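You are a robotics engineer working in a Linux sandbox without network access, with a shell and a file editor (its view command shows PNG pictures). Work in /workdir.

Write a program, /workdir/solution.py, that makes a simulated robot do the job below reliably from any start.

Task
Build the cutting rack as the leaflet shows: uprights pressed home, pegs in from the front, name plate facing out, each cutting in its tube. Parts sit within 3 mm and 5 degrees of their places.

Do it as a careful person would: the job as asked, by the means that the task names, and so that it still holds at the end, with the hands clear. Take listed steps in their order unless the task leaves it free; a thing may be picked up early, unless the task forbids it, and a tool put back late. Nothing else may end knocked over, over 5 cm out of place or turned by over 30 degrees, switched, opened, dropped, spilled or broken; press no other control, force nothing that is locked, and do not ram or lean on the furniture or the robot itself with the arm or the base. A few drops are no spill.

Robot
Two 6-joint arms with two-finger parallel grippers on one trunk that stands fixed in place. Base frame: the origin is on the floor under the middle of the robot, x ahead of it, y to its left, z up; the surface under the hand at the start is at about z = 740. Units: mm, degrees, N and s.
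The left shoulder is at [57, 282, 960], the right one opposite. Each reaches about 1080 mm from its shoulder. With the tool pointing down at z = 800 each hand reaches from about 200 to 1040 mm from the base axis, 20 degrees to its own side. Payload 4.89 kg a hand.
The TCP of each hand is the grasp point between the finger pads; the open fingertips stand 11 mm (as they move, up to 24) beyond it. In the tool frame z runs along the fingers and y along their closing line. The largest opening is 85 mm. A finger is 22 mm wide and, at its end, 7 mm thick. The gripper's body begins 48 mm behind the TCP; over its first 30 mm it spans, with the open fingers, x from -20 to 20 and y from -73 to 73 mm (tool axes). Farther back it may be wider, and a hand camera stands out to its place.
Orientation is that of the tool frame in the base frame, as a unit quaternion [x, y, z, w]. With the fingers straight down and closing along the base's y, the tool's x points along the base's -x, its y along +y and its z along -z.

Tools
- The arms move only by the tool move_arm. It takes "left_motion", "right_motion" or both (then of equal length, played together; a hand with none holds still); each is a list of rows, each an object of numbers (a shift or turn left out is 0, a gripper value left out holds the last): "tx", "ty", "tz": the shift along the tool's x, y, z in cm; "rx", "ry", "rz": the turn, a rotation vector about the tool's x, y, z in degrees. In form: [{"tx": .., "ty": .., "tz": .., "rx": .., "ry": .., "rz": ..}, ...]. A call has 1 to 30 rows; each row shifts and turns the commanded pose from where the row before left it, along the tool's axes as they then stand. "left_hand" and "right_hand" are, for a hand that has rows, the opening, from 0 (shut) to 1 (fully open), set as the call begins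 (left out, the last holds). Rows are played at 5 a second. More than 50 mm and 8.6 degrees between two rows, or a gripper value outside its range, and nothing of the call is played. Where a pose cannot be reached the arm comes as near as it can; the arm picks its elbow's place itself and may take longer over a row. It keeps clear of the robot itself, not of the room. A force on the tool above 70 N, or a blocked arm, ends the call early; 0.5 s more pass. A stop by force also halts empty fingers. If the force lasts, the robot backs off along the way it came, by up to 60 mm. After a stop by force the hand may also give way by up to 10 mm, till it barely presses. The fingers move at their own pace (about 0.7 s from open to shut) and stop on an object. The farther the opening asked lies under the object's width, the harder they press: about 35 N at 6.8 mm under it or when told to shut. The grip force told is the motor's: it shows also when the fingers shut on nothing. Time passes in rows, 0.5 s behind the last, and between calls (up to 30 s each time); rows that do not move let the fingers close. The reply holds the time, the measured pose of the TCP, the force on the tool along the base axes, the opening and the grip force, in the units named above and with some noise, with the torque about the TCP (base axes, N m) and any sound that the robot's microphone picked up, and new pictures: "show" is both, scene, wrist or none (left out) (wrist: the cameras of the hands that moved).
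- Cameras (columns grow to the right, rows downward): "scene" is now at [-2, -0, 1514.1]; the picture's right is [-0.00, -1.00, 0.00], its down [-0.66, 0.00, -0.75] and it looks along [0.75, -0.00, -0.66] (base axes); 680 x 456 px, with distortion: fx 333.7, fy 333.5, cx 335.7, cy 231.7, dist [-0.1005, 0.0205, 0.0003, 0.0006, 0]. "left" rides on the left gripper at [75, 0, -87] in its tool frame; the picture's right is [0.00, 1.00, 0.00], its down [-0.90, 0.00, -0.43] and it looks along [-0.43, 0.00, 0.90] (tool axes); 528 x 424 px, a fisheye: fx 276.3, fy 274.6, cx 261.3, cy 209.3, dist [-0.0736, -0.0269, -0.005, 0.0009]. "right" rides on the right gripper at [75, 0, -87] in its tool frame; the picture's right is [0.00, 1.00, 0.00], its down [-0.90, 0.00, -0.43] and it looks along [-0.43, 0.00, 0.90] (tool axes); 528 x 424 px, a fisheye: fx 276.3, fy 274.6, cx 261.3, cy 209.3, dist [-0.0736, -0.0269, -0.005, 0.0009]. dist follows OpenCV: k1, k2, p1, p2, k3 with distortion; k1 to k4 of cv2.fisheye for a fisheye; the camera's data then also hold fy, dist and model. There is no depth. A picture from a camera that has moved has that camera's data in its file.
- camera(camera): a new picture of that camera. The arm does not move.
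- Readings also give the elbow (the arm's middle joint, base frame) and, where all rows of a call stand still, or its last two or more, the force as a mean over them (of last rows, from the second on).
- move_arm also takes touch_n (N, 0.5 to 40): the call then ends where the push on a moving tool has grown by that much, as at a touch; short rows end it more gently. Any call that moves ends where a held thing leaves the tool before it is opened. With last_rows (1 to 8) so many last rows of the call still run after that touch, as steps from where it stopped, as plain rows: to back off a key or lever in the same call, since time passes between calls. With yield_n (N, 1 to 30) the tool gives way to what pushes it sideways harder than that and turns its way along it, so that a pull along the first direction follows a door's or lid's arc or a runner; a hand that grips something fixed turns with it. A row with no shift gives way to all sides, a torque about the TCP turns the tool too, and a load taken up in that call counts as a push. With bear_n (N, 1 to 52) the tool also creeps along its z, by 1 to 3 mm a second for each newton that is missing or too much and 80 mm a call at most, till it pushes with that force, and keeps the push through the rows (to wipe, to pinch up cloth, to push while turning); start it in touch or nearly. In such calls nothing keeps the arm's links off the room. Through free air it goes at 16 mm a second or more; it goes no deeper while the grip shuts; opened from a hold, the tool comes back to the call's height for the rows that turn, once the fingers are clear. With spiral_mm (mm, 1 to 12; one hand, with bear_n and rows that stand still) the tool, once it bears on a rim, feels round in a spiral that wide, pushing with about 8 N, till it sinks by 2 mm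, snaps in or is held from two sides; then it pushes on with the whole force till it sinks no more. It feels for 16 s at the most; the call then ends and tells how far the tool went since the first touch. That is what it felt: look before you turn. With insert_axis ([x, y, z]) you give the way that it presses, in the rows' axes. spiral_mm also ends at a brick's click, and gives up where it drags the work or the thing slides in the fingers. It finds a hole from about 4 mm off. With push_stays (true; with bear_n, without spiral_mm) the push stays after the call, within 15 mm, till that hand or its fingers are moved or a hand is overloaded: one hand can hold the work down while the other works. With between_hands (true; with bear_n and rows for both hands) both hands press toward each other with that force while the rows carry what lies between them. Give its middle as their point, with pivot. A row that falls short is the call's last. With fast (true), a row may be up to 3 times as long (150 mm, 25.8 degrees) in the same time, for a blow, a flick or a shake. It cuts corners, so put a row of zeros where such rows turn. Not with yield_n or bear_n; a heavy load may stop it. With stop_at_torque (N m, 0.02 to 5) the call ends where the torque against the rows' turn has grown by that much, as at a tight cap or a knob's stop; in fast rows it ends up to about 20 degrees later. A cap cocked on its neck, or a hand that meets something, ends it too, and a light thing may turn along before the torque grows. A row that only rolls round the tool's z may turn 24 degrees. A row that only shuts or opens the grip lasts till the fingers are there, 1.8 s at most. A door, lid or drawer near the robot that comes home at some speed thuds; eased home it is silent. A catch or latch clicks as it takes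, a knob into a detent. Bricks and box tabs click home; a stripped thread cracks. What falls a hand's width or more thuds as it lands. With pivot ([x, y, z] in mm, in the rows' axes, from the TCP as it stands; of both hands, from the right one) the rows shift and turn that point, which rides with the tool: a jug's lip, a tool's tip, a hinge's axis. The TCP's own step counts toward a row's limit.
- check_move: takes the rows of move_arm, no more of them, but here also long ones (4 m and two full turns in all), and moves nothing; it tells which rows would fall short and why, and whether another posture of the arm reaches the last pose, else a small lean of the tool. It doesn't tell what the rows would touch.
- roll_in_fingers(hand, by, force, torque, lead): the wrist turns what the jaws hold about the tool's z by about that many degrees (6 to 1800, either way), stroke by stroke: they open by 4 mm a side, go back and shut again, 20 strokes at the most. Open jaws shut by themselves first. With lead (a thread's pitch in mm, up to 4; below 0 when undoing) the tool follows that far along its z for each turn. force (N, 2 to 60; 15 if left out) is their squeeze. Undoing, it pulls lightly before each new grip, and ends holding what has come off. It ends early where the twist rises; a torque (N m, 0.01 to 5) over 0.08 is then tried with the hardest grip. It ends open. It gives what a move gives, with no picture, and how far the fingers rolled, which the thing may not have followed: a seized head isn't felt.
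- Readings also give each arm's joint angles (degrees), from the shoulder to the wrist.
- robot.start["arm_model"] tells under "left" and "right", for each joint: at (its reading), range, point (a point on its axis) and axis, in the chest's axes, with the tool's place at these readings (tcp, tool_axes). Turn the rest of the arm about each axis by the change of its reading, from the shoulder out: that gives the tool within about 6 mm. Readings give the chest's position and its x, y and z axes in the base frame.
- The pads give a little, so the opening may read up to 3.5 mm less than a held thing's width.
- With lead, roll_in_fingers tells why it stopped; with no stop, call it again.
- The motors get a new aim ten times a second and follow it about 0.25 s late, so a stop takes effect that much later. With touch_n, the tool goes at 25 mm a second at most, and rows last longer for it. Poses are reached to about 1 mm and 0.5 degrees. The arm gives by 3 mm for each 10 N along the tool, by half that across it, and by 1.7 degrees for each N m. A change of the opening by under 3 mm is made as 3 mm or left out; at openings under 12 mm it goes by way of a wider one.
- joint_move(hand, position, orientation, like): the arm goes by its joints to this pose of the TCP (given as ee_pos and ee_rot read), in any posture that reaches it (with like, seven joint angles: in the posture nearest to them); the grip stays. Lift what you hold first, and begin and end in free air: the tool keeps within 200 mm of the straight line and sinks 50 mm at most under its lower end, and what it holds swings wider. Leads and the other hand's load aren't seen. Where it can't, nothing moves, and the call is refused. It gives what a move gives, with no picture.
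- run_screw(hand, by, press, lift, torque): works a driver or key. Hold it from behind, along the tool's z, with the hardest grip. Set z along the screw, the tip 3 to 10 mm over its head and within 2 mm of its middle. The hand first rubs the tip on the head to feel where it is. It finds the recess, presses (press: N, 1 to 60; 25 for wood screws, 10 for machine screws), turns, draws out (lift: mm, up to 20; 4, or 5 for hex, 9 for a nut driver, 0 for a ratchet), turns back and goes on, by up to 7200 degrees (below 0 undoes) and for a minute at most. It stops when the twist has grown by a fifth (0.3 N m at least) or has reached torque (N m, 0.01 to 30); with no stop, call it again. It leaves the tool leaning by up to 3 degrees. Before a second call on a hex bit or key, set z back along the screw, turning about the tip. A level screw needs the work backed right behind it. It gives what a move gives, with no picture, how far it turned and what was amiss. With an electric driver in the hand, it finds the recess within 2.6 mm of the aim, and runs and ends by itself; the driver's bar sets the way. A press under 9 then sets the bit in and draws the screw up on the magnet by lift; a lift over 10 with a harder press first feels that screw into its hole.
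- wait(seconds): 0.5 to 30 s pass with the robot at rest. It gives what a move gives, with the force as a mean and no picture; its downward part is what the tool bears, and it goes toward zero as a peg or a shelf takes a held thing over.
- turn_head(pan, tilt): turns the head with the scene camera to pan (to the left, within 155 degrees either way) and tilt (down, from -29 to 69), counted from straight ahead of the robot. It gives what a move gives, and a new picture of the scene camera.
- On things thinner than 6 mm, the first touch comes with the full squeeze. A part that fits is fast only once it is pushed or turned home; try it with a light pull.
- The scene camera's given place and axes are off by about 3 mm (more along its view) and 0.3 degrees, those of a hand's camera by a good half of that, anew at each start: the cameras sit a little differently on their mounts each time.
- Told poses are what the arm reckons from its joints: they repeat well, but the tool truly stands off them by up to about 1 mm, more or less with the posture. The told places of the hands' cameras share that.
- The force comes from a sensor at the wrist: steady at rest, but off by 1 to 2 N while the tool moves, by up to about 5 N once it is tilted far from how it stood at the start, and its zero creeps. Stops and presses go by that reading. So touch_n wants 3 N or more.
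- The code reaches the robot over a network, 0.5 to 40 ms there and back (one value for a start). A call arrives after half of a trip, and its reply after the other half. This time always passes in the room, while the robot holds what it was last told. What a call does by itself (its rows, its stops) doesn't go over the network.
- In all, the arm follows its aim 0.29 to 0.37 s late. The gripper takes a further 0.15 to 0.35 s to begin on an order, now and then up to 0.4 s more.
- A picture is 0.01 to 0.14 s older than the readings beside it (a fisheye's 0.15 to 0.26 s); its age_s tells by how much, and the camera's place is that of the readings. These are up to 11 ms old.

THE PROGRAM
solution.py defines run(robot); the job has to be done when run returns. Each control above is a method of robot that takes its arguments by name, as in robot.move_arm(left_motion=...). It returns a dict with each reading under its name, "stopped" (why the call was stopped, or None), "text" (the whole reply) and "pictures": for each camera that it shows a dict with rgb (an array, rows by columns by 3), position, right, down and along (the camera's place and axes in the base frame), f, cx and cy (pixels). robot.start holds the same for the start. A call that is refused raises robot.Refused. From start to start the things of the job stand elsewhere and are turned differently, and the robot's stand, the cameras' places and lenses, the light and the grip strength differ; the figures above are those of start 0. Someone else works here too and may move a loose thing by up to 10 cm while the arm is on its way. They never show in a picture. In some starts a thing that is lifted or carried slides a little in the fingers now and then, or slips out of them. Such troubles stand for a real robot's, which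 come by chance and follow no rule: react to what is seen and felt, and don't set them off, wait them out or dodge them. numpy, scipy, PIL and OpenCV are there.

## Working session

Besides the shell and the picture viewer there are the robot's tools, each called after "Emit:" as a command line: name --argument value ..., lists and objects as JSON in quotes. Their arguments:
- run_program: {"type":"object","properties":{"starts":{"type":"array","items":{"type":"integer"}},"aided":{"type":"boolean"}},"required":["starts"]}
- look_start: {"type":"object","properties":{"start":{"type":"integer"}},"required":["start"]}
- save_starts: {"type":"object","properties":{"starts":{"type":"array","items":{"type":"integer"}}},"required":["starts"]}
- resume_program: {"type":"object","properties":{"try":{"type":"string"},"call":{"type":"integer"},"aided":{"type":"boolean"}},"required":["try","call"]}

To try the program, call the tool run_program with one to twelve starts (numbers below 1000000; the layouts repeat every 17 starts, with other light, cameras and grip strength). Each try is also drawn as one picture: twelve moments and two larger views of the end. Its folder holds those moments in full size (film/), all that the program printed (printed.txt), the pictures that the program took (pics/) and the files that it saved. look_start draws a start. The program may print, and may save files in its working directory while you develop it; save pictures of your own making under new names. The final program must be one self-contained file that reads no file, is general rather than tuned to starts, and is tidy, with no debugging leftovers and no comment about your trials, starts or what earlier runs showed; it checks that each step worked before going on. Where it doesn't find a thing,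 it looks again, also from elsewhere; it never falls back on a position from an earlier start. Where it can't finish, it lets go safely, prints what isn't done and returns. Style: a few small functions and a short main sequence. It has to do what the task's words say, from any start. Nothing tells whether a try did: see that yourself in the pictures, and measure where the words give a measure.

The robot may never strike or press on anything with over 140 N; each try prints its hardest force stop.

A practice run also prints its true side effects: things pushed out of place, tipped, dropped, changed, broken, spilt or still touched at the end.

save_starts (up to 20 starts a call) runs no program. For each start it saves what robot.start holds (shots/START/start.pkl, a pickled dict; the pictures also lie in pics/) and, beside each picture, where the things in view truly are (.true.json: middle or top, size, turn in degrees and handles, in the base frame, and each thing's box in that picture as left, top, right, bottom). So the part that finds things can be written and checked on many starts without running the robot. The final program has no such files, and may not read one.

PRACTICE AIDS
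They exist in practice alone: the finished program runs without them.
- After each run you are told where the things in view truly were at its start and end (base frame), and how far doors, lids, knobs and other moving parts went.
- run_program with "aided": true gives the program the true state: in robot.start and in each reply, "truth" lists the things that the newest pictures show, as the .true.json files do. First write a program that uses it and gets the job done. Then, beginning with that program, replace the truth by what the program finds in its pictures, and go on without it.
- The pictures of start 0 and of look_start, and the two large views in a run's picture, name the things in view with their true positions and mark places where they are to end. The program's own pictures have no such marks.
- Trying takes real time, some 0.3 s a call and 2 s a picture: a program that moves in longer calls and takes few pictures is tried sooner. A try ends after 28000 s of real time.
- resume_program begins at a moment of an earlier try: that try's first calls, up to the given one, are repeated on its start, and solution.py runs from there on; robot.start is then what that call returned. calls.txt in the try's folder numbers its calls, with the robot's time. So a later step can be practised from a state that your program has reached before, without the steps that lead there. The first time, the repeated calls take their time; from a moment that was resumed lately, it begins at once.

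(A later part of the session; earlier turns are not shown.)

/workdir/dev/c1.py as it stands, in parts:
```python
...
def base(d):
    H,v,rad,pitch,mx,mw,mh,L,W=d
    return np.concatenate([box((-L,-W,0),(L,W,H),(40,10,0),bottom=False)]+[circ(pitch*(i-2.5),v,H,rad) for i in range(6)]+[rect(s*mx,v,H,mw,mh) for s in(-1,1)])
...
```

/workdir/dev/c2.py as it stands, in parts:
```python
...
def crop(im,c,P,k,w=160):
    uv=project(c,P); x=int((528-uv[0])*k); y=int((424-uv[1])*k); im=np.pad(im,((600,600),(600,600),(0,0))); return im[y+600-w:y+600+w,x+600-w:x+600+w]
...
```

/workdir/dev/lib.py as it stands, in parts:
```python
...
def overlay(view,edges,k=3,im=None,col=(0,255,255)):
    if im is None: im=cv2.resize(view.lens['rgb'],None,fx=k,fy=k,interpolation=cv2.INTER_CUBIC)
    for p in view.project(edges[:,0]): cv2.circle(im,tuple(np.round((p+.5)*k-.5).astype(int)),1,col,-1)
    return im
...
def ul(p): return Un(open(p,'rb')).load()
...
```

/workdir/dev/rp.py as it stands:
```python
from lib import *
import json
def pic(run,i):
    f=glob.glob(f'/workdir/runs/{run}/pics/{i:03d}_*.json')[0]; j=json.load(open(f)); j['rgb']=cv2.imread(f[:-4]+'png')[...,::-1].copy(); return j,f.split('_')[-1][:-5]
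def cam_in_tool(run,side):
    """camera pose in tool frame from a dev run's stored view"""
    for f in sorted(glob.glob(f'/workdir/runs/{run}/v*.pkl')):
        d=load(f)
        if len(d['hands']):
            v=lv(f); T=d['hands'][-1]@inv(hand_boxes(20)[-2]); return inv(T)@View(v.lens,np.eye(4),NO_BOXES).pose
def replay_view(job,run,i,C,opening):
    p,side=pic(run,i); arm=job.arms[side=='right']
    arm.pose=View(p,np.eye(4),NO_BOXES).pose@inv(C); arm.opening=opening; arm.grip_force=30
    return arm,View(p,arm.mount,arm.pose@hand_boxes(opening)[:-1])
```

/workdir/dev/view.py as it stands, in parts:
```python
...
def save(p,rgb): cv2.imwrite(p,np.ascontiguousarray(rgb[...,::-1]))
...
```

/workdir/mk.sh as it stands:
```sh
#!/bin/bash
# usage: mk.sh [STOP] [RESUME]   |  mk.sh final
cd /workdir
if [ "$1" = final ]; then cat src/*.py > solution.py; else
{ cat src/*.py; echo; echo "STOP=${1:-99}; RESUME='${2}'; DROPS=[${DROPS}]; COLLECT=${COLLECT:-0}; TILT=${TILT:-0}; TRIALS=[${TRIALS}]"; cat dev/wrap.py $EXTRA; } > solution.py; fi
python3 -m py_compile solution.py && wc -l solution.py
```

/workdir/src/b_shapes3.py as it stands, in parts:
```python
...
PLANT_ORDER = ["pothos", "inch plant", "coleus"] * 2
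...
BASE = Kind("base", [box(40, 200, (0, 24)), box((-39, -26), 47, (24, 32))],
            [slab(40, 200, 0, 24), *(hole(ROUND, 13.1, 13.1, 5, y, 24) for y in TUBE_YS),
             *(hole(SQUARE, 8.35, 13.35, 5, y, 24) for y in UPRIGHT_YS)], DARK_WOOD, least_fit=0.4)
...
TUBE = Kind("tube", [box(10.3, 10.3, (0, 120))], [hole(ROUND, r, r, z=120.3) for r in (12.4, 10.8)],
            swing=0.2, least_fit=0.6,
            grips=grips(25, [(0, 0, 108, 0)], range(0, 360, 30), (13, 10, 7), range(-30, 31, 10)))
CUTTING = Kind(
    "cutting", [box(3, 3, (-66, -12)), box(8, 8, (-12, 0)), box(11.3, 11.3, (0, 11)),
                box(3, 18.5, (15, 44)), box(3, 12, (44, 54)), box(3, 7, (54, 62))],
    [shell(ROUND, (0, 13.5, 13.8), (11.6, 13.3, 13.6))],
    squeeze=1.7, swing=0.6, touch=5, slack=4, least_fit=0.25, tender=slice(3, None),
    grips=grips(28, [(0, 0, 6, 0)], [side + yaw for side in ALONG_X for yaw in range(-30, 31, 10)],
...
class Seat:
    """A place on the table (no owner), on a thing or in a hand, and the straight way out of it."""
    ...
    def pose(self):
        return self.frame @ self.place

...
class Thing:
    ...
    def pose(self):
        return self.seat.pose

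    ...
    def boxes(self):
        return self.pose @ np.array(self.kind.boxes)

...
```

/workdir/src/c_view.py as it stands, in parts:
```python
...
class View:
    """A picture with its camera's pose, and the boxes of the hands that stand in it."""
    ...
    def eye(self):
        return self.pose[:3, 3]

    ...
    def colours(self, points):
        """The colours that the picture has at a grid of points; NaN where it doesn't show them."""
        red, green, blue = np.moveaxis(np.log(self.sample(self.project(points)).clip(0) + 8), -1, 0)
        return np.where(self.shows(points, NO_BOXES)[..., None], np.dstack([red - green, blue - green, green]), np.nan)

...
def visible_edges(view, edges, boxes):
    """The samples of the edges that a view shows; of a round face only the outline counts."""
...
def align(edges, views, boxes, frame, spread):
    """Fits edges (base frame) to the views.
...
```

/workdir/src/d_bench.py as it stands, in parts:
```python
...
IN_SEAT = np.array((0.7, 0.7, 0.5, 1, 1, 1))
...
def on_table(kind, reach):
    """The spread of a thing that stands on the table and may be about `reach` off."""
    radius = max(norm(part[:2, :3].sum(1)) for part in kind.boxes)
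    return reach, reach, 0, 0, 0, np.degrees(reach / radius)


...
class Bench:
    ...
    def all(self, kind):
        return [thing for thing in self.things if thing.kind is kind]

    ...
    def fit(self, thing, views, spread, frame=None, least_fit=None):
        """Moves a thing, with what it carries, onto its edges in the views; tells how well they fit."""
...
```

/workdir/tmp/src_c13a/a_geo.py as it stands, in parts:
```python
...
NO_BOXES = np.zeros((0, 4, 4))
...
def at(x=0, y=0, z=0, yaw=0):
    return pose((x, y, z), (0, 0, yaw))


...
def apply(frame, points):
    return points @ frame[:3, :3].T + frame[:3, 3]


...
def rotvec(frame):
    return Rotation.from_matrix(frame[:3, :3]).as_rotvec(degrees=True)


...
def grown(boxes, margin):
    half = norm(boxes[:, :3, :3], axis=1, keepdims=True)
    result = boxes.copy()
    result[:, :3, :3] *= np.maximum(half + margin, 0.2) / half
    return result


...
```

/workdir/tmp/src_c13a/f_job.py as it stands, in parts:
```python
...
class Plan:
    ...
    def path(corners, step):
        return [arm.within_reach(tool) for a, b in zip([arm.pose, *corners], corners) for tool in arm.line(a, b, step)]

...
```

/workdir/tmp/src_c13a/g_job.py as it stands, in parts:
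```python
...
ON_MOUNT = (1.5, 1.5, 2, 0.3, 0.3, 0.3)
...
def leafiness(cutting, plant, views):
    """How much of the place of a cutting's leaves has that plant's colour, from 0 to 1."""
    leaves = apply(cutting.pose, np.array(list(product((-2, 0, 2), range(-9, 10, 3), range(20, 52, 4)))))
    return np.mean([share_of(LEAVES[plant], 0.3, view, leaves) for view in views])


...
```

View /workdir/tmp/a.png

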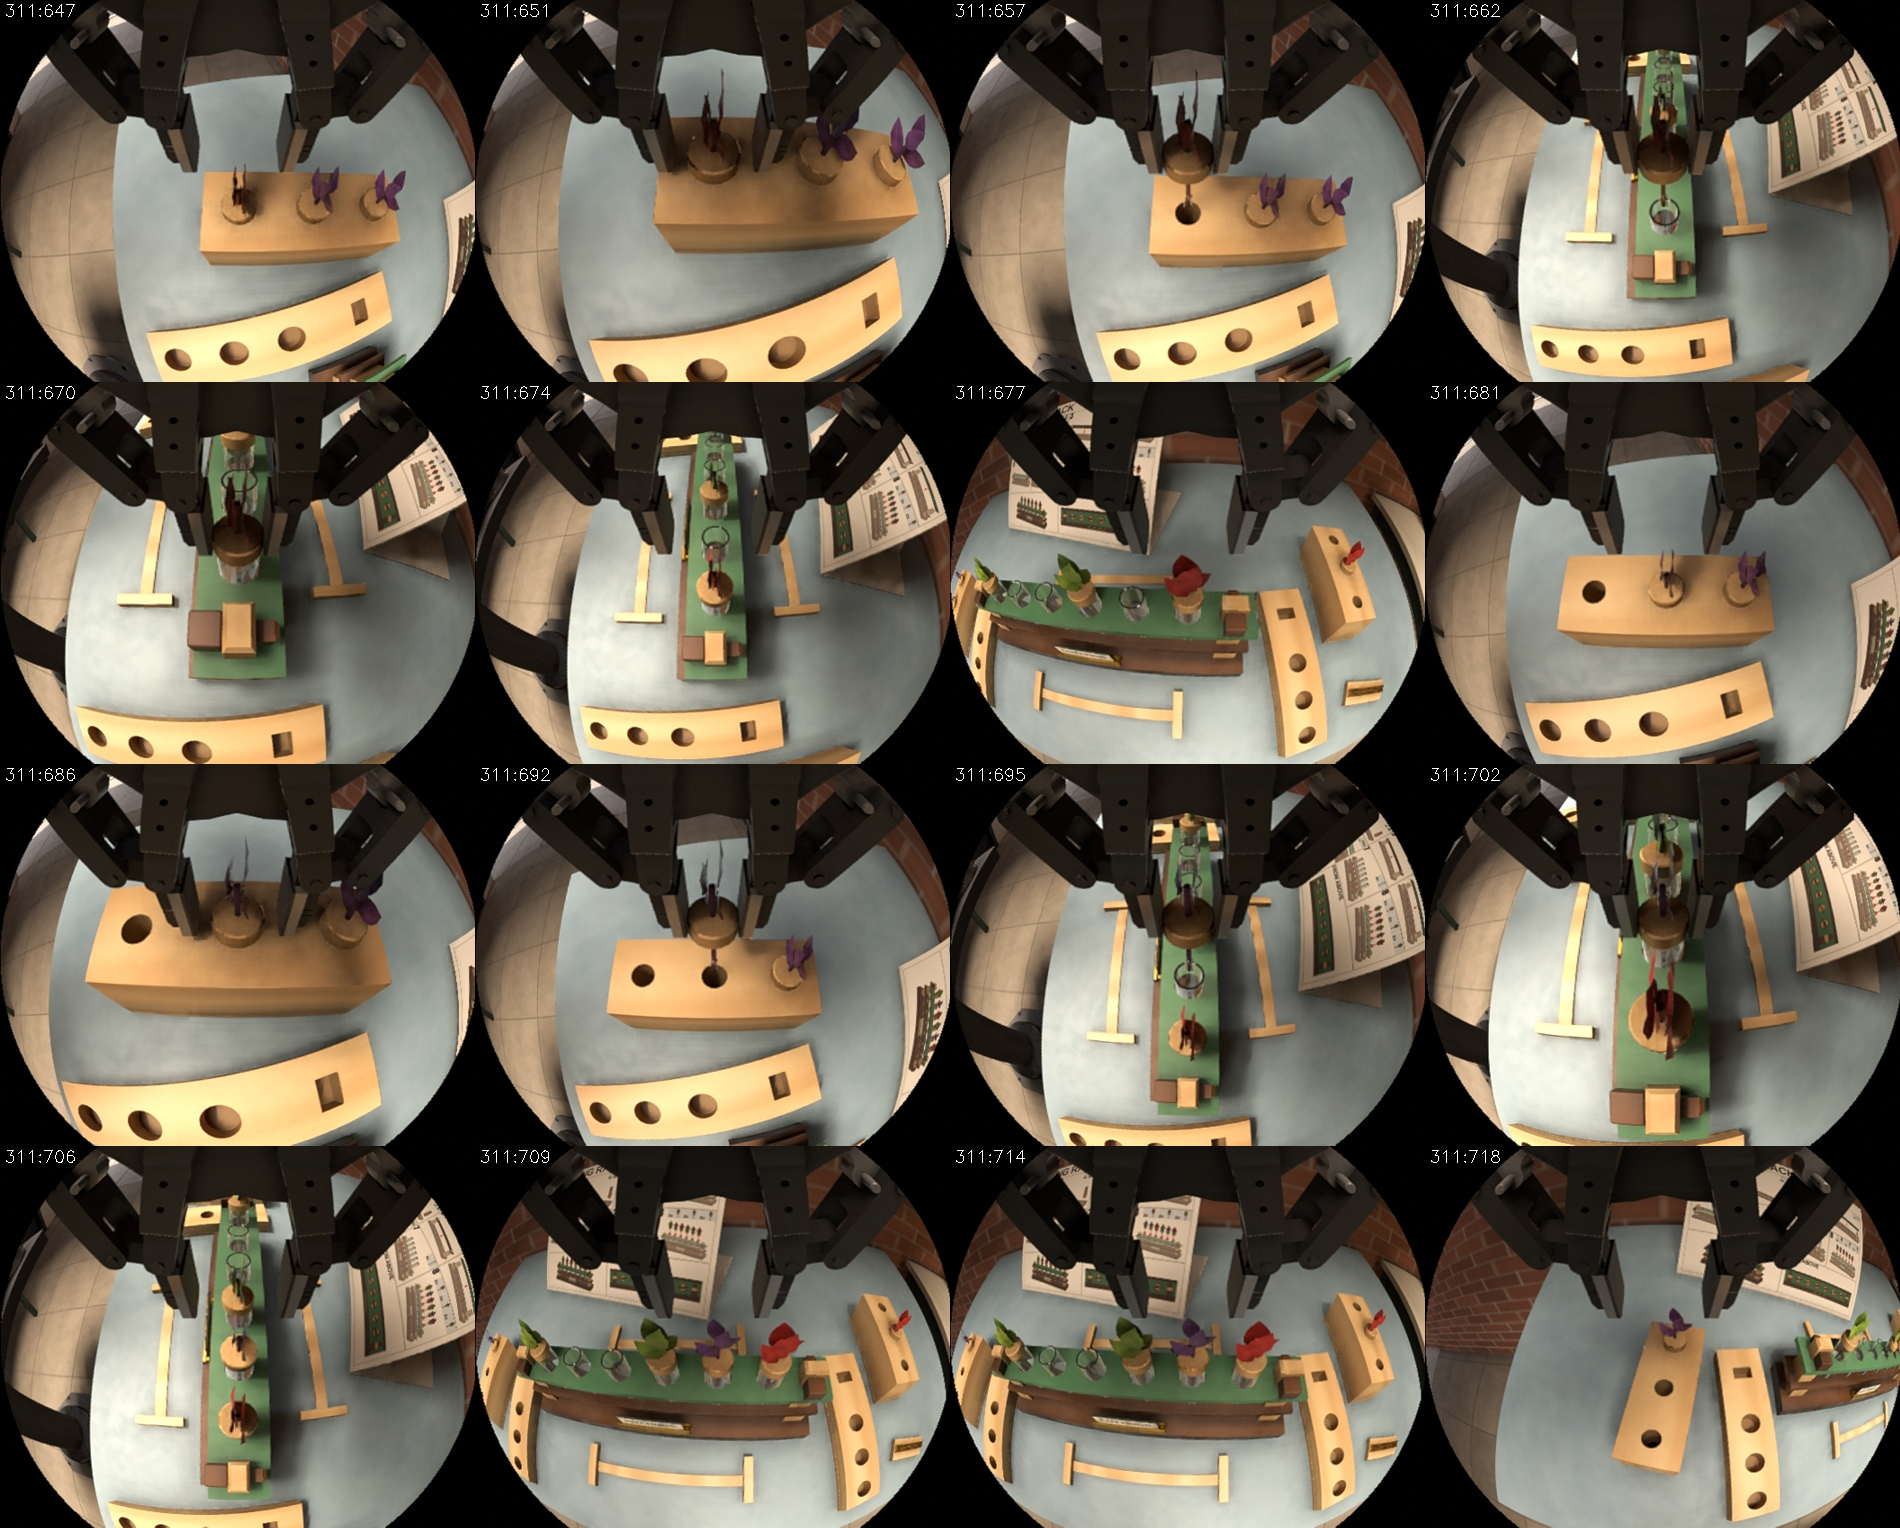

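```bash
cd /workdir/dev && cat lib.py | head -40; cat > t60.py <<'E'
from rp import *
run='070_start311'
for i in (677,706,709,714):
    p,side=pic(run,i); v=View(p,np.eye(4),NO_BOXES)
    print(i,'table',v.table_colour)
    for (x,y),plant in (((773,85),'inch plant'),((771,33),'coleus'),((775,135),'pothos')):
        c=Thing(CUTTING,Seat(None,at(x,y,867,-2)))
        leaves = apply(c.pose, np.array(list(product((-2, 0, 2), range(-9, 10, 3), range(20, 52, 4)))))
        h=(v.colours(leaves[None])[0]-v.table_colour)
        print('  ',plant,round(leafiness(c,plant,[v]),2),np.nanmedian(h,0))
E
OMP_NUM_THREADS=1 python3 t60.py
```

```text
import sys,glob,pickle,os
sys.path.insert(0,'/workdir/dev')
import view as V
from view import load,save,big,stack
SRC=''.join(open(f).read() for f in sorted(glob.glob(os.environ.get('SRCD','/workdir/src')+'/*.py')))
exec(compile(SRC,'src','exec'))
np.set_printoptions(precision=2,suppress=True,linewidth=170)
def toolpose(c,h):
    T=np.eye(4); T[:3,:3]=Rotation.from_quat(c['read'][h+'_ee_rot']).as_matrix(); T[:3,3]=c['read'][h+'_ee_pos']; return T
def overlay(view,edges,k=3,im=None,col=(0,255,255)):
    if im is None: im=cv2.resize(view.lens['rgb'],None,fx=k,fy=k,interpolation=cv2.INTER_CUBIC)
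    for p in view.project(edges[:,0]): cv2.circle(im,tuple(np.round((p+.5)*k-.5).astype(int)),1,col,-1)
    return im
def crop(im,view,P,k,w,h=None,flip=True):
    h=h or w; u,v=(view.project(np.array(P,float))*k).astype(int); im=np.pad(im,((1500,1500),(1500,1500),(0,0)))[v+1500-h:v+1500+h,u+1500-w:u+1500+w]
    return im[::-1,::-1] if flip else im
def fitdims(model,n,x0,sig,rs=(4,3,2,1.5,1.5)):
    """model(p,i)->view,edges(world),boxes; generic dimension fit"""
    x0=np.array(x0,float); sig=np.array(sig,float); x=np.zeros(len(x0))
    for reach in rs:
        A=[];m=[];s=[]
        for i in range(n):
            v,E,B=model(x0+x*sig,i); idx=np.concatenate([E,np.arange(len(E))[:,None,None]*np.ones((1,1,3))],1)
            sight=unit(v.eye-E[:,0]); f=np.einsum("nij,nj->ni",E[:,2:],sight); sm=(E[:,2]*E[:,3]).sum(1)>.9
            k=np.where(sm,f.prod(1)<0,f.max(1)>.15)&v.shows(E[:,0],grown(B,-1.5))
            if k.sum()==0: continue
            px=v.project(E[k,0]); al=unit(v.project(E[k,0]+.1*E[k,1])-px); ac=al[:,::-1]*(-1,1)
            off=np.linspace(-reach-1.5,reach+1.5,61); mi,st=nearest_edges(off,contrast_across(v,px,al,ac,off,.6),reach)
            J=[]
            for d in np.eye(len(x))*1e-4:
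                v2,E2,_=model(x0+(x+d)*sig,i)
                if len(E2)!=len(E): v2,E2,_=model(x0+(x-d)*sig,i); sg=-1
                else: sg=1
                J.append(sg*((v2.project(E2[k,0])-px)*ac).sum(1)*1e4)
            A.append(np.transpose(J)); m.append(mi); s.append(st)
        A=np.concatenate(A);m=np.concatenate(m);s=np.concatenate(s)
        for _ in range(6):
            w=s**2/(1+(m/(reach/3.5))**2)**2*3
            st=np.linalg.solve(A.T*w@A+np.eye(len(x)),A.T@(w*m)-x); x+=st; m=m-A@st
    print('support',np.mean((abs(m)<.8)&(s>.3)).round(2),len(m))
677 table [-0.03 -0.05  5.06]
   inch plant 0.04 [ 0.06 -0.04 -0.26]
   coleus 0.75 [ 1.01 -0.14 -1.27]
   pothos 0.5 [-0.04 -0.73 -0.48]
706 table [-0.02 -0.06  5.07]
   inch plant 0.12 [ 0.25 -0.21 -0.59]
   coleus 0.2 [ 0.64 -0.31 -1.38]
   pothos 0.12 [ 0.02 -0.33 -0.54]
709 table [-0.03 -0.05  5.01]
   inch plant 0.62 [ 0.41  0.26 -0.97]
   coleus 0.74 [ 1.11 -0.17 -1.09]
   pothos 0.49 [-0.03 -0.7  -0.56]
714 table [-0.03 -0.05  5.02]
   inch plant 0.61 [ 0.39  0.27 -0.97]
   coleus 0.75 [ 1.11 -0.16 -1.11]
   pothos 0.48 [-0.03 -0.69 -0.59]
```

```bash
cd /workdir && for s in 5 22 107 209 226 243 277; do ls runs/*_start$s/ck1[5-8].pkl 2>/dev/null; done | tail; sed -n 40,80p dev/lib.py; cat dev/wrap.py
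```

```text
runs/024_start22/ck17.pkl
runs/024_start22/ck18.pkl
runs/045_start209/ck15.pkl
runs/045_start209/ck16.pkl
runs/045_start209/ck17.pkl
runs/045_start209/ck18.pkl
runs/057_start226/ck15.pkl
runs/057_start226/ck16.pkl
runs/057_start226/ck17.pkl
runs/057_start226/ck18.pkl
    print('support',np.mean((abs(m)<.8)&(s>.3)).round(2),len(m))
    return x0+x*sig
def lv(p):
    d=load(p); d['lens']['rgb']=cv2.imdecode(d['lens']['rgb'],1); v=View(d['lens'],np.eye(4),d['hands']); v.pose=d['pose']; return v
KINDS={k.name:k for k in list(globals().values()) if isinstance(k,Kind)}
KINDS['rest']=REST
class Un(pickle.Unpickler):
    def persistent_load(s,i): return KINDS[i[1]] if i[0]=='kind' else globals()[i[1]] if i[0]=='class' else None
def ul(p): return Un(open(p,'rb')).load()
def top(v,area,k=1.0,z=740):
    x,y=np.meshgrid(np.arange(area[1][0],area[0][0],-1/k),np.arange(area[1][1],area[0][1],-1/k),indexing='ij')
    return v.sample(v.project(np.dstack([x,y,0*x+z]))).clip(0,255).astype(np.uint8)
DEBUG=[]


# ======================= DEV HARNESS =======================
import pickle as _pk, io as _io, time as _time, traceback as _tb, os as _os, sys as _sys
_KINDS={k.name:k for k in globals().values() if isinstance(k,Kind)}
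_S=dict(n=0,clock=0,fit=0,log=None,job=None,t0=_time.time())
np.set_printoptions(precision=1,suppress=True,linewidth=200)
def _log(*a):
    if _S['log']: _S['log'].write(f"[{_S['n']}|{_S['clock']:.0f}] "+' '.join(map(str,a))+'\n'); _S['log'].flush()
def _p(T): return ' '.join(f'{v:.1f}' for v in T[:3,3])+' / '+' '.join(f'{v:.2f}' for v in rotvec(T))
class _Robot:
    def __init__(s,r): s._r=r; s.start=r.start; s.Refused=r.Refused
    def __getattr__(s,name):
        f=getattr(s._r,name)
        def call(**kw):
            rep=f(**kw); _S['n']+=1; _S['clock']=rep.get('clock',_S['clock']); _S['rep']=rep if 'clock' in rep else _S.get('rep')
            if rep.get('truth'): _S['truth']=rep['truth']
            if (rep.get('stopped') and 'as much as was asked' not in rep['stopped']) or 'sound' in rep['text'] or 'heard' in rep['text']: _log('  !!',(rep.get('stopped') or '')[:150],'|',[l for l in rep['text'].split('\n') if 'sound' in l or 'heard' in l])
            _S['text']=rep['text']
            return rep
        return call
class _Pk(_pk.Pickler):
    def persistent_id(s,o):
        if isinstance(o,Kind): return ('kind',o.name)
        if isinstance(o,_Robot): return ('robot',)
        if isinstance(o,type) and globals().get(o.__name__) is o and o.__module__==Kind.__module__: return ('class',o.__name__)
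class _Un(_pk.Unpickler):
    def persistent_load(s,i): return _KINDS[i[1]] if i[0]=='kind' else globals()[i[1]] if i[0]=='class' else _S.get('robot')
def _view_state(v): return dict(lens={**v.lens,'rgb':cv2.imencode('.png',v.lens['rgb'])[1]},pose=v.pose,hands=v.hands)
def _wrap(cls,name,before=None,after=None):
    if not hasattr(cls,name): return
    f=getattr(cls,name)
    def g(*a,**k):
        c=before(*a,**k) if before else None
        try: r=f(*a,**k)
        except Trouble as e:
            if not getattr(e,'seen',0): _log('TROUBLE in',name,':',e); e.seen=1
            raise
        if after: after(r,c,*a,**k)
        return r
    setattr(cls,name,g)
def _after_follow(r,c,s,path,**o):
    rep=_S['rep']; h=s.side
    if h+'_hand' in o: _log(f"  {h[0]} grip {o[h+'_hand']*85:.1f} ->",s.opening,rep[h+'_grip_force'],'F',rep[h+'_ft_force'],r or '')
    elif o or r or distance(s.pose,path[-1])>4: _log(f'  {h[0]} move',*(f'{k}={v}' for k,v in o.items()),'err',s.pose[:3,3]-path[-1][:3,3],f'{rotvec(s.pose@inv(path[-1]))[2]:.2f}yaw F',rep[h+'_ft_force'],'T%.2f'%rep[h+'_torque'][2],s.opening,(r or '')[:18])
def _after_look(v,c,s,*a):
    v.id=_S['n']; _pk.dump(_view_state(v),open(f'v{v.id}.pkl','wb'))
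def _before_fit(b,t,views,spread,frame=None,**k):
    if not _S.get('searching'):
        with open(f"f{_S['fit']}.pkl",'wb') as f: _Pk(f).dump((b,t,[getattr(v,'id',0) for v in views],spread,frame))
    return t.pose
def _after_fit(r,c,b,t,views,spread,frame=None,**k):
    if _S.get('searching'): return
    F=at(*c[:3,3]) if frame is None else frame; d=inv(F)@t.pose@inv(c)@F
    _log(f"  fit{_S['fit']} v{getattr(views[0],'id',0)} {t.kind.name}{' HELD' if isinstance(t.seat.owner,Arm) else ''} sup {float(r):.2f} d {_p(d)}"+(f'  at {t.pose[0,3]:.1f} {t.pose[1,3]:.1f} {yaw_of(t.pose):.2f}' if t.seat.owner is None else '')); _S['fit']+=1
def _before_search(b,t,views,*a,**k):
    with open(f"s{_S['n']}_{b.things.index(t)}.pkl",'wb') as f: _Pk(f).dump((b,t,[getattr(v,'id',0) for v in views],a,k))
    _S['searching']=1
def _after_search(r,c,b,t,*a,**k):
    _S['searching']=0; _log('  search',t.kind.name,r,_p(t.pose))
def _plan_txt(p,part):
    T=part.pose@p.tool; return f'{p.arm.side} cost {p.cost:.1f} w {p.width} o {p.opening} at {p.tool[:3,3]} z {np.round(T[:3,2],2).tolist()} yaw {yaw_of(T@DOWN):.0f} spare {float(p.arm.spare(T)):.0f}'
_wrap(Arm,'follow',after=_after_follow); _wrap(Arm,'look',after=_after_look); _wrap(Job,'head_view',after=_after_look)
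_wrap(Bench,'fit',_before_fit,_after_fit); _wrap(Bench,'search',_before_search,_after_search)
def _before_trace(b,t,views,last):
    with open(f"t{_S['n']}.pkl",'wb') as f: _Pk(f).dump((b,t,[v.id for v in views],last))
    _S['searching']=1
def _after_trace(r,c,b,t,*a):
    _S['searching']=0; _log('  TRACE',t.kind.name,r,apply(t.pose,t.kind.middle),'up',np.round(t.pose[2,:3],2).tolist())
_wrap(Bench,'trace',_before_trace,_after_trace)
_wrap(Job,'pick',lambda j,p,part,*a:_log('PICK',part.kind.name,part.plant or '',part.pose[:3,3],_plan_txt(p,part)))
_wrap(Job,'place',lambda j,p,part,seat,*a:_log('PLACE',part.kind.name,seat.pose[:3,3]))
_wrap(Job,'calibrate',after=lambda r,c,j,arm,*a:_log('MOUNT',arm.side,_p(arm.mount)))
for _n in ('travel','locate','check_hold','press','survey','next_move','find'): _wrap(Job,_n)
_wrap(Job,'recover',lambda j,p,part,*a:_log('RECOVER',part.kind.name),lambda r,c,j,p,part,*a:_log('RECOVERED',part.seat.owner and part.seat.owner.kind.name,_p(part.pose)))
_wrap(Arm,'feel_in',after=lambda r,c,a:_log('SPIRAL',[l for l in _S['text'].split(chr(10)) if 'first touch' in l],(_S['rep']['stopped'] or '')[28:90]))
_install=Job.install
def _inst(j,kind,*a,**k):
    i=_S.get('i',0); _S['i']=i+1
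    if RESUME and i<_S['skip']: return j.done[i]
    with open(f'ck{i}.pkl','wb') as f: _Pk(f).dump((j,_S['n']))
    _log(f"=== STEP {i} {kind.name} (resume call {_S['n']}) real {_time.time()-_S['t0']:.0f}")
    if i>=STOP: raise KeyboardInterrupt
    return _install(j,kind,*a,**k)
Job.install=_inst
_run=run
def run(robot):
    _S['log']=open('log.txt','w'); r=_S['robot']=_Robot(robot); _S['t0']=_time.time()
    if RESUME:
        j,_S['n']=_Un(open(RESUME,'rb')).load(); _S['skip']=len(j.done)
        Job.__init__=lambda s,robot: s.__dict__.update(j.__dict__); Job.survey=lambda s:None
    try: _run(r)
    except KeyboardInterrupt: pass
    except Exception: _log(_tb.format_exc()); print(_tb.format_exc().split(chr(10))[-2])
    _log('END real',round(_time.time()-_S['t0']))
# ---- injected drops
_travel=Job.travel
def _travel_drop(j,arm,goal):
    load=[t for t in j.bench.things if t.seat.owner is arm]; step=_S.get('i',0)-1
    if not load or step not in DROPS or step in _S.setdefault('dropped',set()): return _travel(j,arm,goal)
    _S['dropped'].add(step); part=load[0]; path=plan_route(j.bench,arm,goal)
    rng=np.random.default_rng(int(abs(j.base.pose[:2,3]).sum()*1000)+step)
    k=int(rng.integers(0,max(1,len(path)-2))); w=arm.opening
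    if TILT:
        k=int(len(path)*rng.uniform(.3,.7)); arm.follow(path[:k]); up=at(z=max(0,TABLE+(70 if part.kind is UPRIGHT else 0)-lowest(part.boxes)))@arm.pose
        if part.kind is UPRIGHT: up=pose((*(j.base.pose@at(-10,arm.sign*100))[:2,3],up[2,3]),rotvec(up))
        else:
            c=max((j.base.pose@at(x,y,10) for x in (-140,-120,-100,-80) for y in range(-420,0,20)),key=lambda c:gaps((c@box(1,1,1))[None],j.bench.boxes(without=load)).min())
            up=pose((*c[:2,3],TABLE+70),rotvec(up))
        _travel(j,arm,turn((rng.uniform(-25,25),rng.choice([-20,20]),0),up[:3,3])@up); path=[arm.pose]*9; k=0
    if k: arm.follow(path[:k])
    arm.follow(path[k:k+3],**{arm.side+'_hand':min(1,(w+9)/85)}); arm.grip(max(0,w-8))
    _log('INJECTED DROP',part.kind.name,k,len(path),_p(part.pose))
    if COLLECT:
        c=part.pose[:3,3]; j.bench.things.remove(part); arm.grip(85)
        vs=[j.look_at(c+np.array((dx,dy,0))) for dx,dy in ((0,0),(0,130),(110,0),(0,-130),(-110,0))]
        with open(f'drop{step}.pkl','wb') as f: _Pk(f).dump((j,part.kind,part.pose,[v.id for v in vs],_S['n']))
        raise _Skip
    raise Trouble('a move ended early: injected drop')
Job.travel=_travel_drop
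class _Skip(Exception): pass
_inst2=Job.install
def _inst3(j,kind,*a,**k):
    try: return _inst2(j,kind,*a,**k)
    except _Skip: return None
    except Trouble as e:
        if not DROPS or _S['i']-1 not in (0,4,5): raise
        print('step failed:',e); j.bench.things=[t for t in j.bench.things if t.kind is not kind or t in j.done or distance(t.pose,_S.get('first',{}).get(t,t.pose))<5]
Job.install=_inst3
_wrap(Job,'survey',after=lambda r,c,j:_S.update(first={t:t.pose for t in j.bench.things}))
```

```bash
cd /workdir/dev && ls ../runs/070_start311/pics | grep png | head -20 | tr '\n' ' '; cat > t61.py <<'E'
from rp import *
run='070_start311'
job,_=ul('/workdir/runs/057_start226/ck13.pkl'); b=job.bench; base=job.base
C=cam_in_tool('057_start226','left')
ids=[int(os.path.basename(f)[:3]) for f in sorted(glob.glob(f'/workdir/runs/{run}/pics/*_left.png'))]
print(ids[:8])
arm=job.arms[0]; arm.mount=np.eye(4)
j0,_=ul('/workdir/runs/057_start226/ck0.pkl'); b0=j0.base
views=[replay_view(job,run,i,C,85)[1] for i in [i for i in ids if i>0][:4]]
for scale in (1,.3):
    spread = scale * np.array((*on_table(BASE, 2), *ON_MOUNT))
    motion, mount, support = align(b0.edges, views, grown(b0.boxes, -1.5), b0.pose, spread)
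    b0.pose, arm.mount = motion @ b0.pose, arm.mount @ mount
    for v in views: v.pose=v.pose@mount
print(support,b0.pose[:3,3],arm.mount[:3,3],rotvec(arm.mount))
base.pose=b0.pose
tubes=[t for t in job.done if t.kind is TUBE]; used=[]
for k in (0,3,5,4):
    c=[c for c in b.all(CUTTING) if c.plant==PLANT_ORDER[k] and c not in used][0]; used.append(c); c.seat=seat=Seat(tubes[k],at(z=120),(0,0,74))
ims=[]
for i in (706,709,714):
    _,v=replay_view(job,run,i,C,42); c.seat=seat
    s0=b.fit(base,[v],on_table(BASE,2)); out=[]
    ims.append(crop(overlay(v,visible_edges(v,c.edges,grown(b.boxes(),-1.5)),6),v,c.pose[:3,3],6,220))
    for sc in (1,2): out.append(b.fit(c,[v],sc*IN_SEAT,c.pose))
    print(i,s0,out,c.pose[:3,3],len(visible_edges(v,c.edges,grown(b.boxes(),-1.5))),leafiness(c,c.plant,[v]))
save('/workdir/tmp/a.png',np.hstack(ims)) if 0 else cv2.imwrite('/workdir/tmp/a.png',np.hstack(ims)[...,::-1])
E
OMP_NUM_THREADS=1 python3 t61.py
```

```text
000_left.png 000_right.png 000_scene.png 004_scene.png 008_left.png 011_left.png 015_left.png 019_left.png 023_left.png 026_left.png 032_right.png 036_right.png 039_right.png 043_right.png 047_right.png 050_right.png 055_left.png 059_left.png 064_left.png 069_left.png [0, 8, 11, 15, 19, 23, 26, 55]
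0.9410058027079303 [771.05 162.56 740.  ] [-0.61  1.71 -0.11] [-0.13 -0.09 -0.14]
706 0.6181172291296625 [np.float64(0.4722222222222222), np.float64(0.5277777777777778)] [772.61  84.48 867.11] 36 0.10520563504430111
709 0.7511737089201878 [np.float64(0.8518518518518519), np.float64(0.8888888888888888)] [772.6   84.69 866.91] 26 0.6127757274429788
714 0.7727699530516432 [np.float64(0.8148148148148148), np.float64(0.8148148148148148)] [772.63  84.42 866.89] 26 0.6036340538566455
```

View /workdir/tmp/a.png

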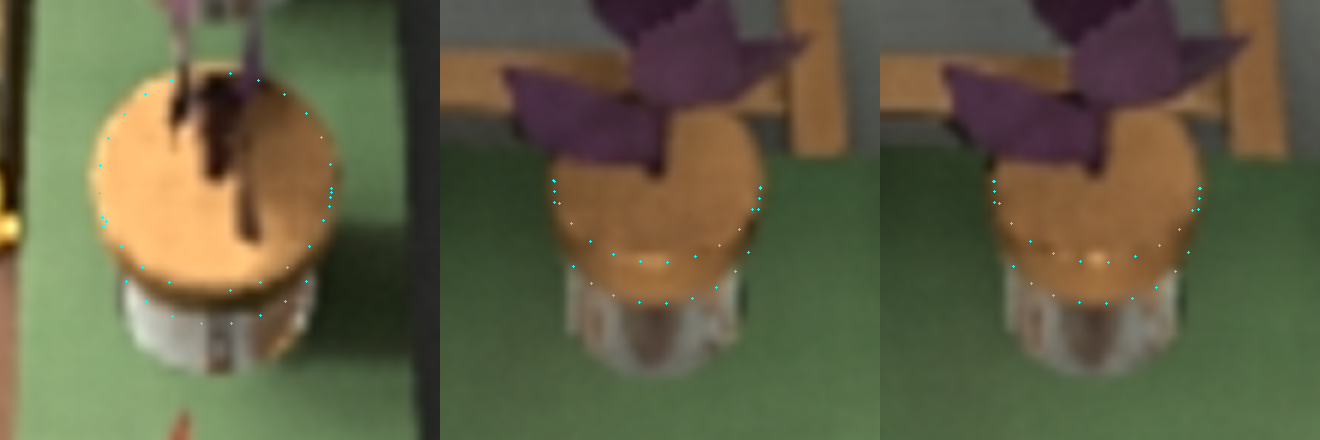

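```bash
cd /workdir && ./mk.sh
```

```text
1578 solution.py
```

Emit:
run_program --starts '[311,306]'

```text
start 311: the program ran to its end; ended at 1092 s after 701 calls; force stops 0; side effects: none; picture: runs/071_start311/film.png
truly, at the start (base frame, mm): rack base middle [771.0, 163.0, 756.0], turned -92.0 degrees; locking peg middle [621.0, 490.0, 749.0], turned -91.0 degrees; locking peg middle [597.0, 560.0, 749.0], turned -66.0 degrees; dark rail middle [672.0, 149.0, 756.0], turned -91.0 degrees; green rail middle [880.0, 150.0, 756.0], turned -90.0 degrees; rooting tube middle [615.0, 415.0, 808.0], turned -89.0 degrees; pothos cutting middle [789.0, -209.0, 812.0], turned -90.0 degrees; rooting tube middle [670.0, 416.0, 808.0], turned -89.0 degrees; inch plant cutting middle [818.0, 515.0, 812.0], turned -102.0 degrees; rooting tube middle [725.0, 418.0, 808.0], turned -89.0 degrees; coleus cutting middle [701.0, 541.0, 812.0], turned -102.0 degrees; rooting tube middle [617.0, -118.0, 808.0], turned -86.0 degrees; pothos cutting middle [909.0, -210.0, 812.0], turned -90.0 degrees; rooting tube middle [672.0, -114.0, 808.0], turned -86.0 degrees; inch plant cutting middle [760.0, 528.0, 812.0], turned -102.0 degrees; rooting tube middle [727.0, -110.0, 808.0], turned -86.0 degrees
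truly, at the end (base frame, mm): rack base middle [771.0, 163.0, 756.0], turned -92.0 degrees; locking peg middle [781.0, 337.0, 851.0], turned -92.0 degrees; locking peg middle [767.0, -12.0, 851.0], turned -93.0 degrees; dark rail middle [776.0, 162.0, 793.0], turned -92.0 degrees; green rail middle [776.0, 162.0, 838.0], turned -92.0 degrees; rooting tube middle [777.0, 188.0, 807.0], turned -93.0 degrees; pothos cutting middle [781.0, 292.0, 864.0], turned -92.0 degrees; rooting tube middle [779.0, 240.0, 807.0], turned -92.0 degrees; inch plant cutting middle [779.0, 239.0, 864.0], turned -92.0 degrees; rooting tube middle [782.0, 292.0, 807.0], turned -92.0 degrees; coleus cutting middle [770.0, 31.0, 864.0], turned -93.0 degrees; rooting tube middle [770.0, 32.0, 807.0], turned -93.0 degrees; pothos cutting middle [775.0, 135.0, 864.0], turned -92.0 degrees; rooting tube middle [773.0, 84.0, 807.0], turned -92.0 degrees; inch plant cutting middle [772.0, 84.0, 864.0], turned -92.0 degrees; rooting tube middle [776.0, 136.0, 807.0], turned -92.0 degrees
The rack is built.

start 306: the program ran to its end; ended at 1400 s after 854 calls; force stops 0; side effects: none; picture: runs/071_start306/film.png
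truly, at the start (base frame, mm): rack base middle [846.0, 56.0, 756.0], turned -93.0 degrees; locking peg middle [785.0, 388.0, 749.0], turned -108.0 degrees; locking peg middle [818.0, 463.0, 749.0], turned -63.0 degrees; dark rail middle [720.0, 54.0, 756.0], turned -93.0 degrees; green rail middle [988.0, 46.0, 756.0], turned -90.0 degrees; rooting tube middle [752.0, 315.0, 808.0], turned -90.0 degrees; pothos cutting middle [818.0, -329.0, 812.0], turned -107.0 degrees; rooting tube middle [807.0, 315.0, 808.0], turned -90.0 degrees; inch plant cutting middle [1016.0, 458.0, 812.0], turned -85.0 degrees; rooting tube middle [862.0, 316.0, 808.0], turned -90.0 degrees; coleus cutting middle [897.0, 447.0, 812.0], turned -85.0 degrees; rooting tube middle [745.0, -208.0, 808.0], turned -94.0 degrees; pothos cutting middle [933.0, -364.0, 812.0], turned -107.0 degrees; rooting tube middle [800.0, -212.0, 808.0], turned -94.0 degrees; inch plant cutting middle [956.0, 452.0, 812.0], turned -85.0 degrees; rooting tube middle [854.0, -216.0, 808.0], turned -94.0 degrees
truly, at the end (base frame, mm): rack base middle [846.0, 56.0, 756.0], turned -93.0 degrees; locking peg middle [857.0, 231.0, 851.0], turned -93.0 degrees; locking peg middle [841.0, -119.0, 851.0], turned -93.0 degrees; dark rail middle [851.0, 56.0, 793.0], turned -93.0 degrees; green rail middle [851.0, 56.0, 838.0], turned -93.0 degrees; rooting tube middle [852.0, 81.0, 807.0], turned -92.0 degrees; pothos cutting middle [856.0, 185.0, 864.0], turned -92.0 degrees; rooting tube middle [854.0, 133.0, 807.0], turned -92.0 degrees; inch plant cutting middle [854.0, 134.0, 864.0], turned -90.0 degrees; rooting tube middle [856.0, 185.0, 807.0], turned -92.0 degrees; coleus cutting middle [845.0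, -73.0, 864.0], turned -94.0 degrees; rooting tube middle [845.0, -73.0, 807.0], turned -92.0 degrees; pothos cutting middle [850.0, 30.0, 864.0], turned -93.0 degrees; rooting tube middle [848.0, -22.0, 807.0], turned -92.0 degrees; inch plant cutting middle [848.0, -22.0, 864.0], turned -92.0 degrees; rooting tube middle [850.0, 30.0, 807.0], turned -93.0 degrees
A move ended early: stopped in row 7 (left hand): the held thing left the tool; the commanded pose is now the measured one; trying again
The cutting is not in the fingers; trying again
The rack is built.
```

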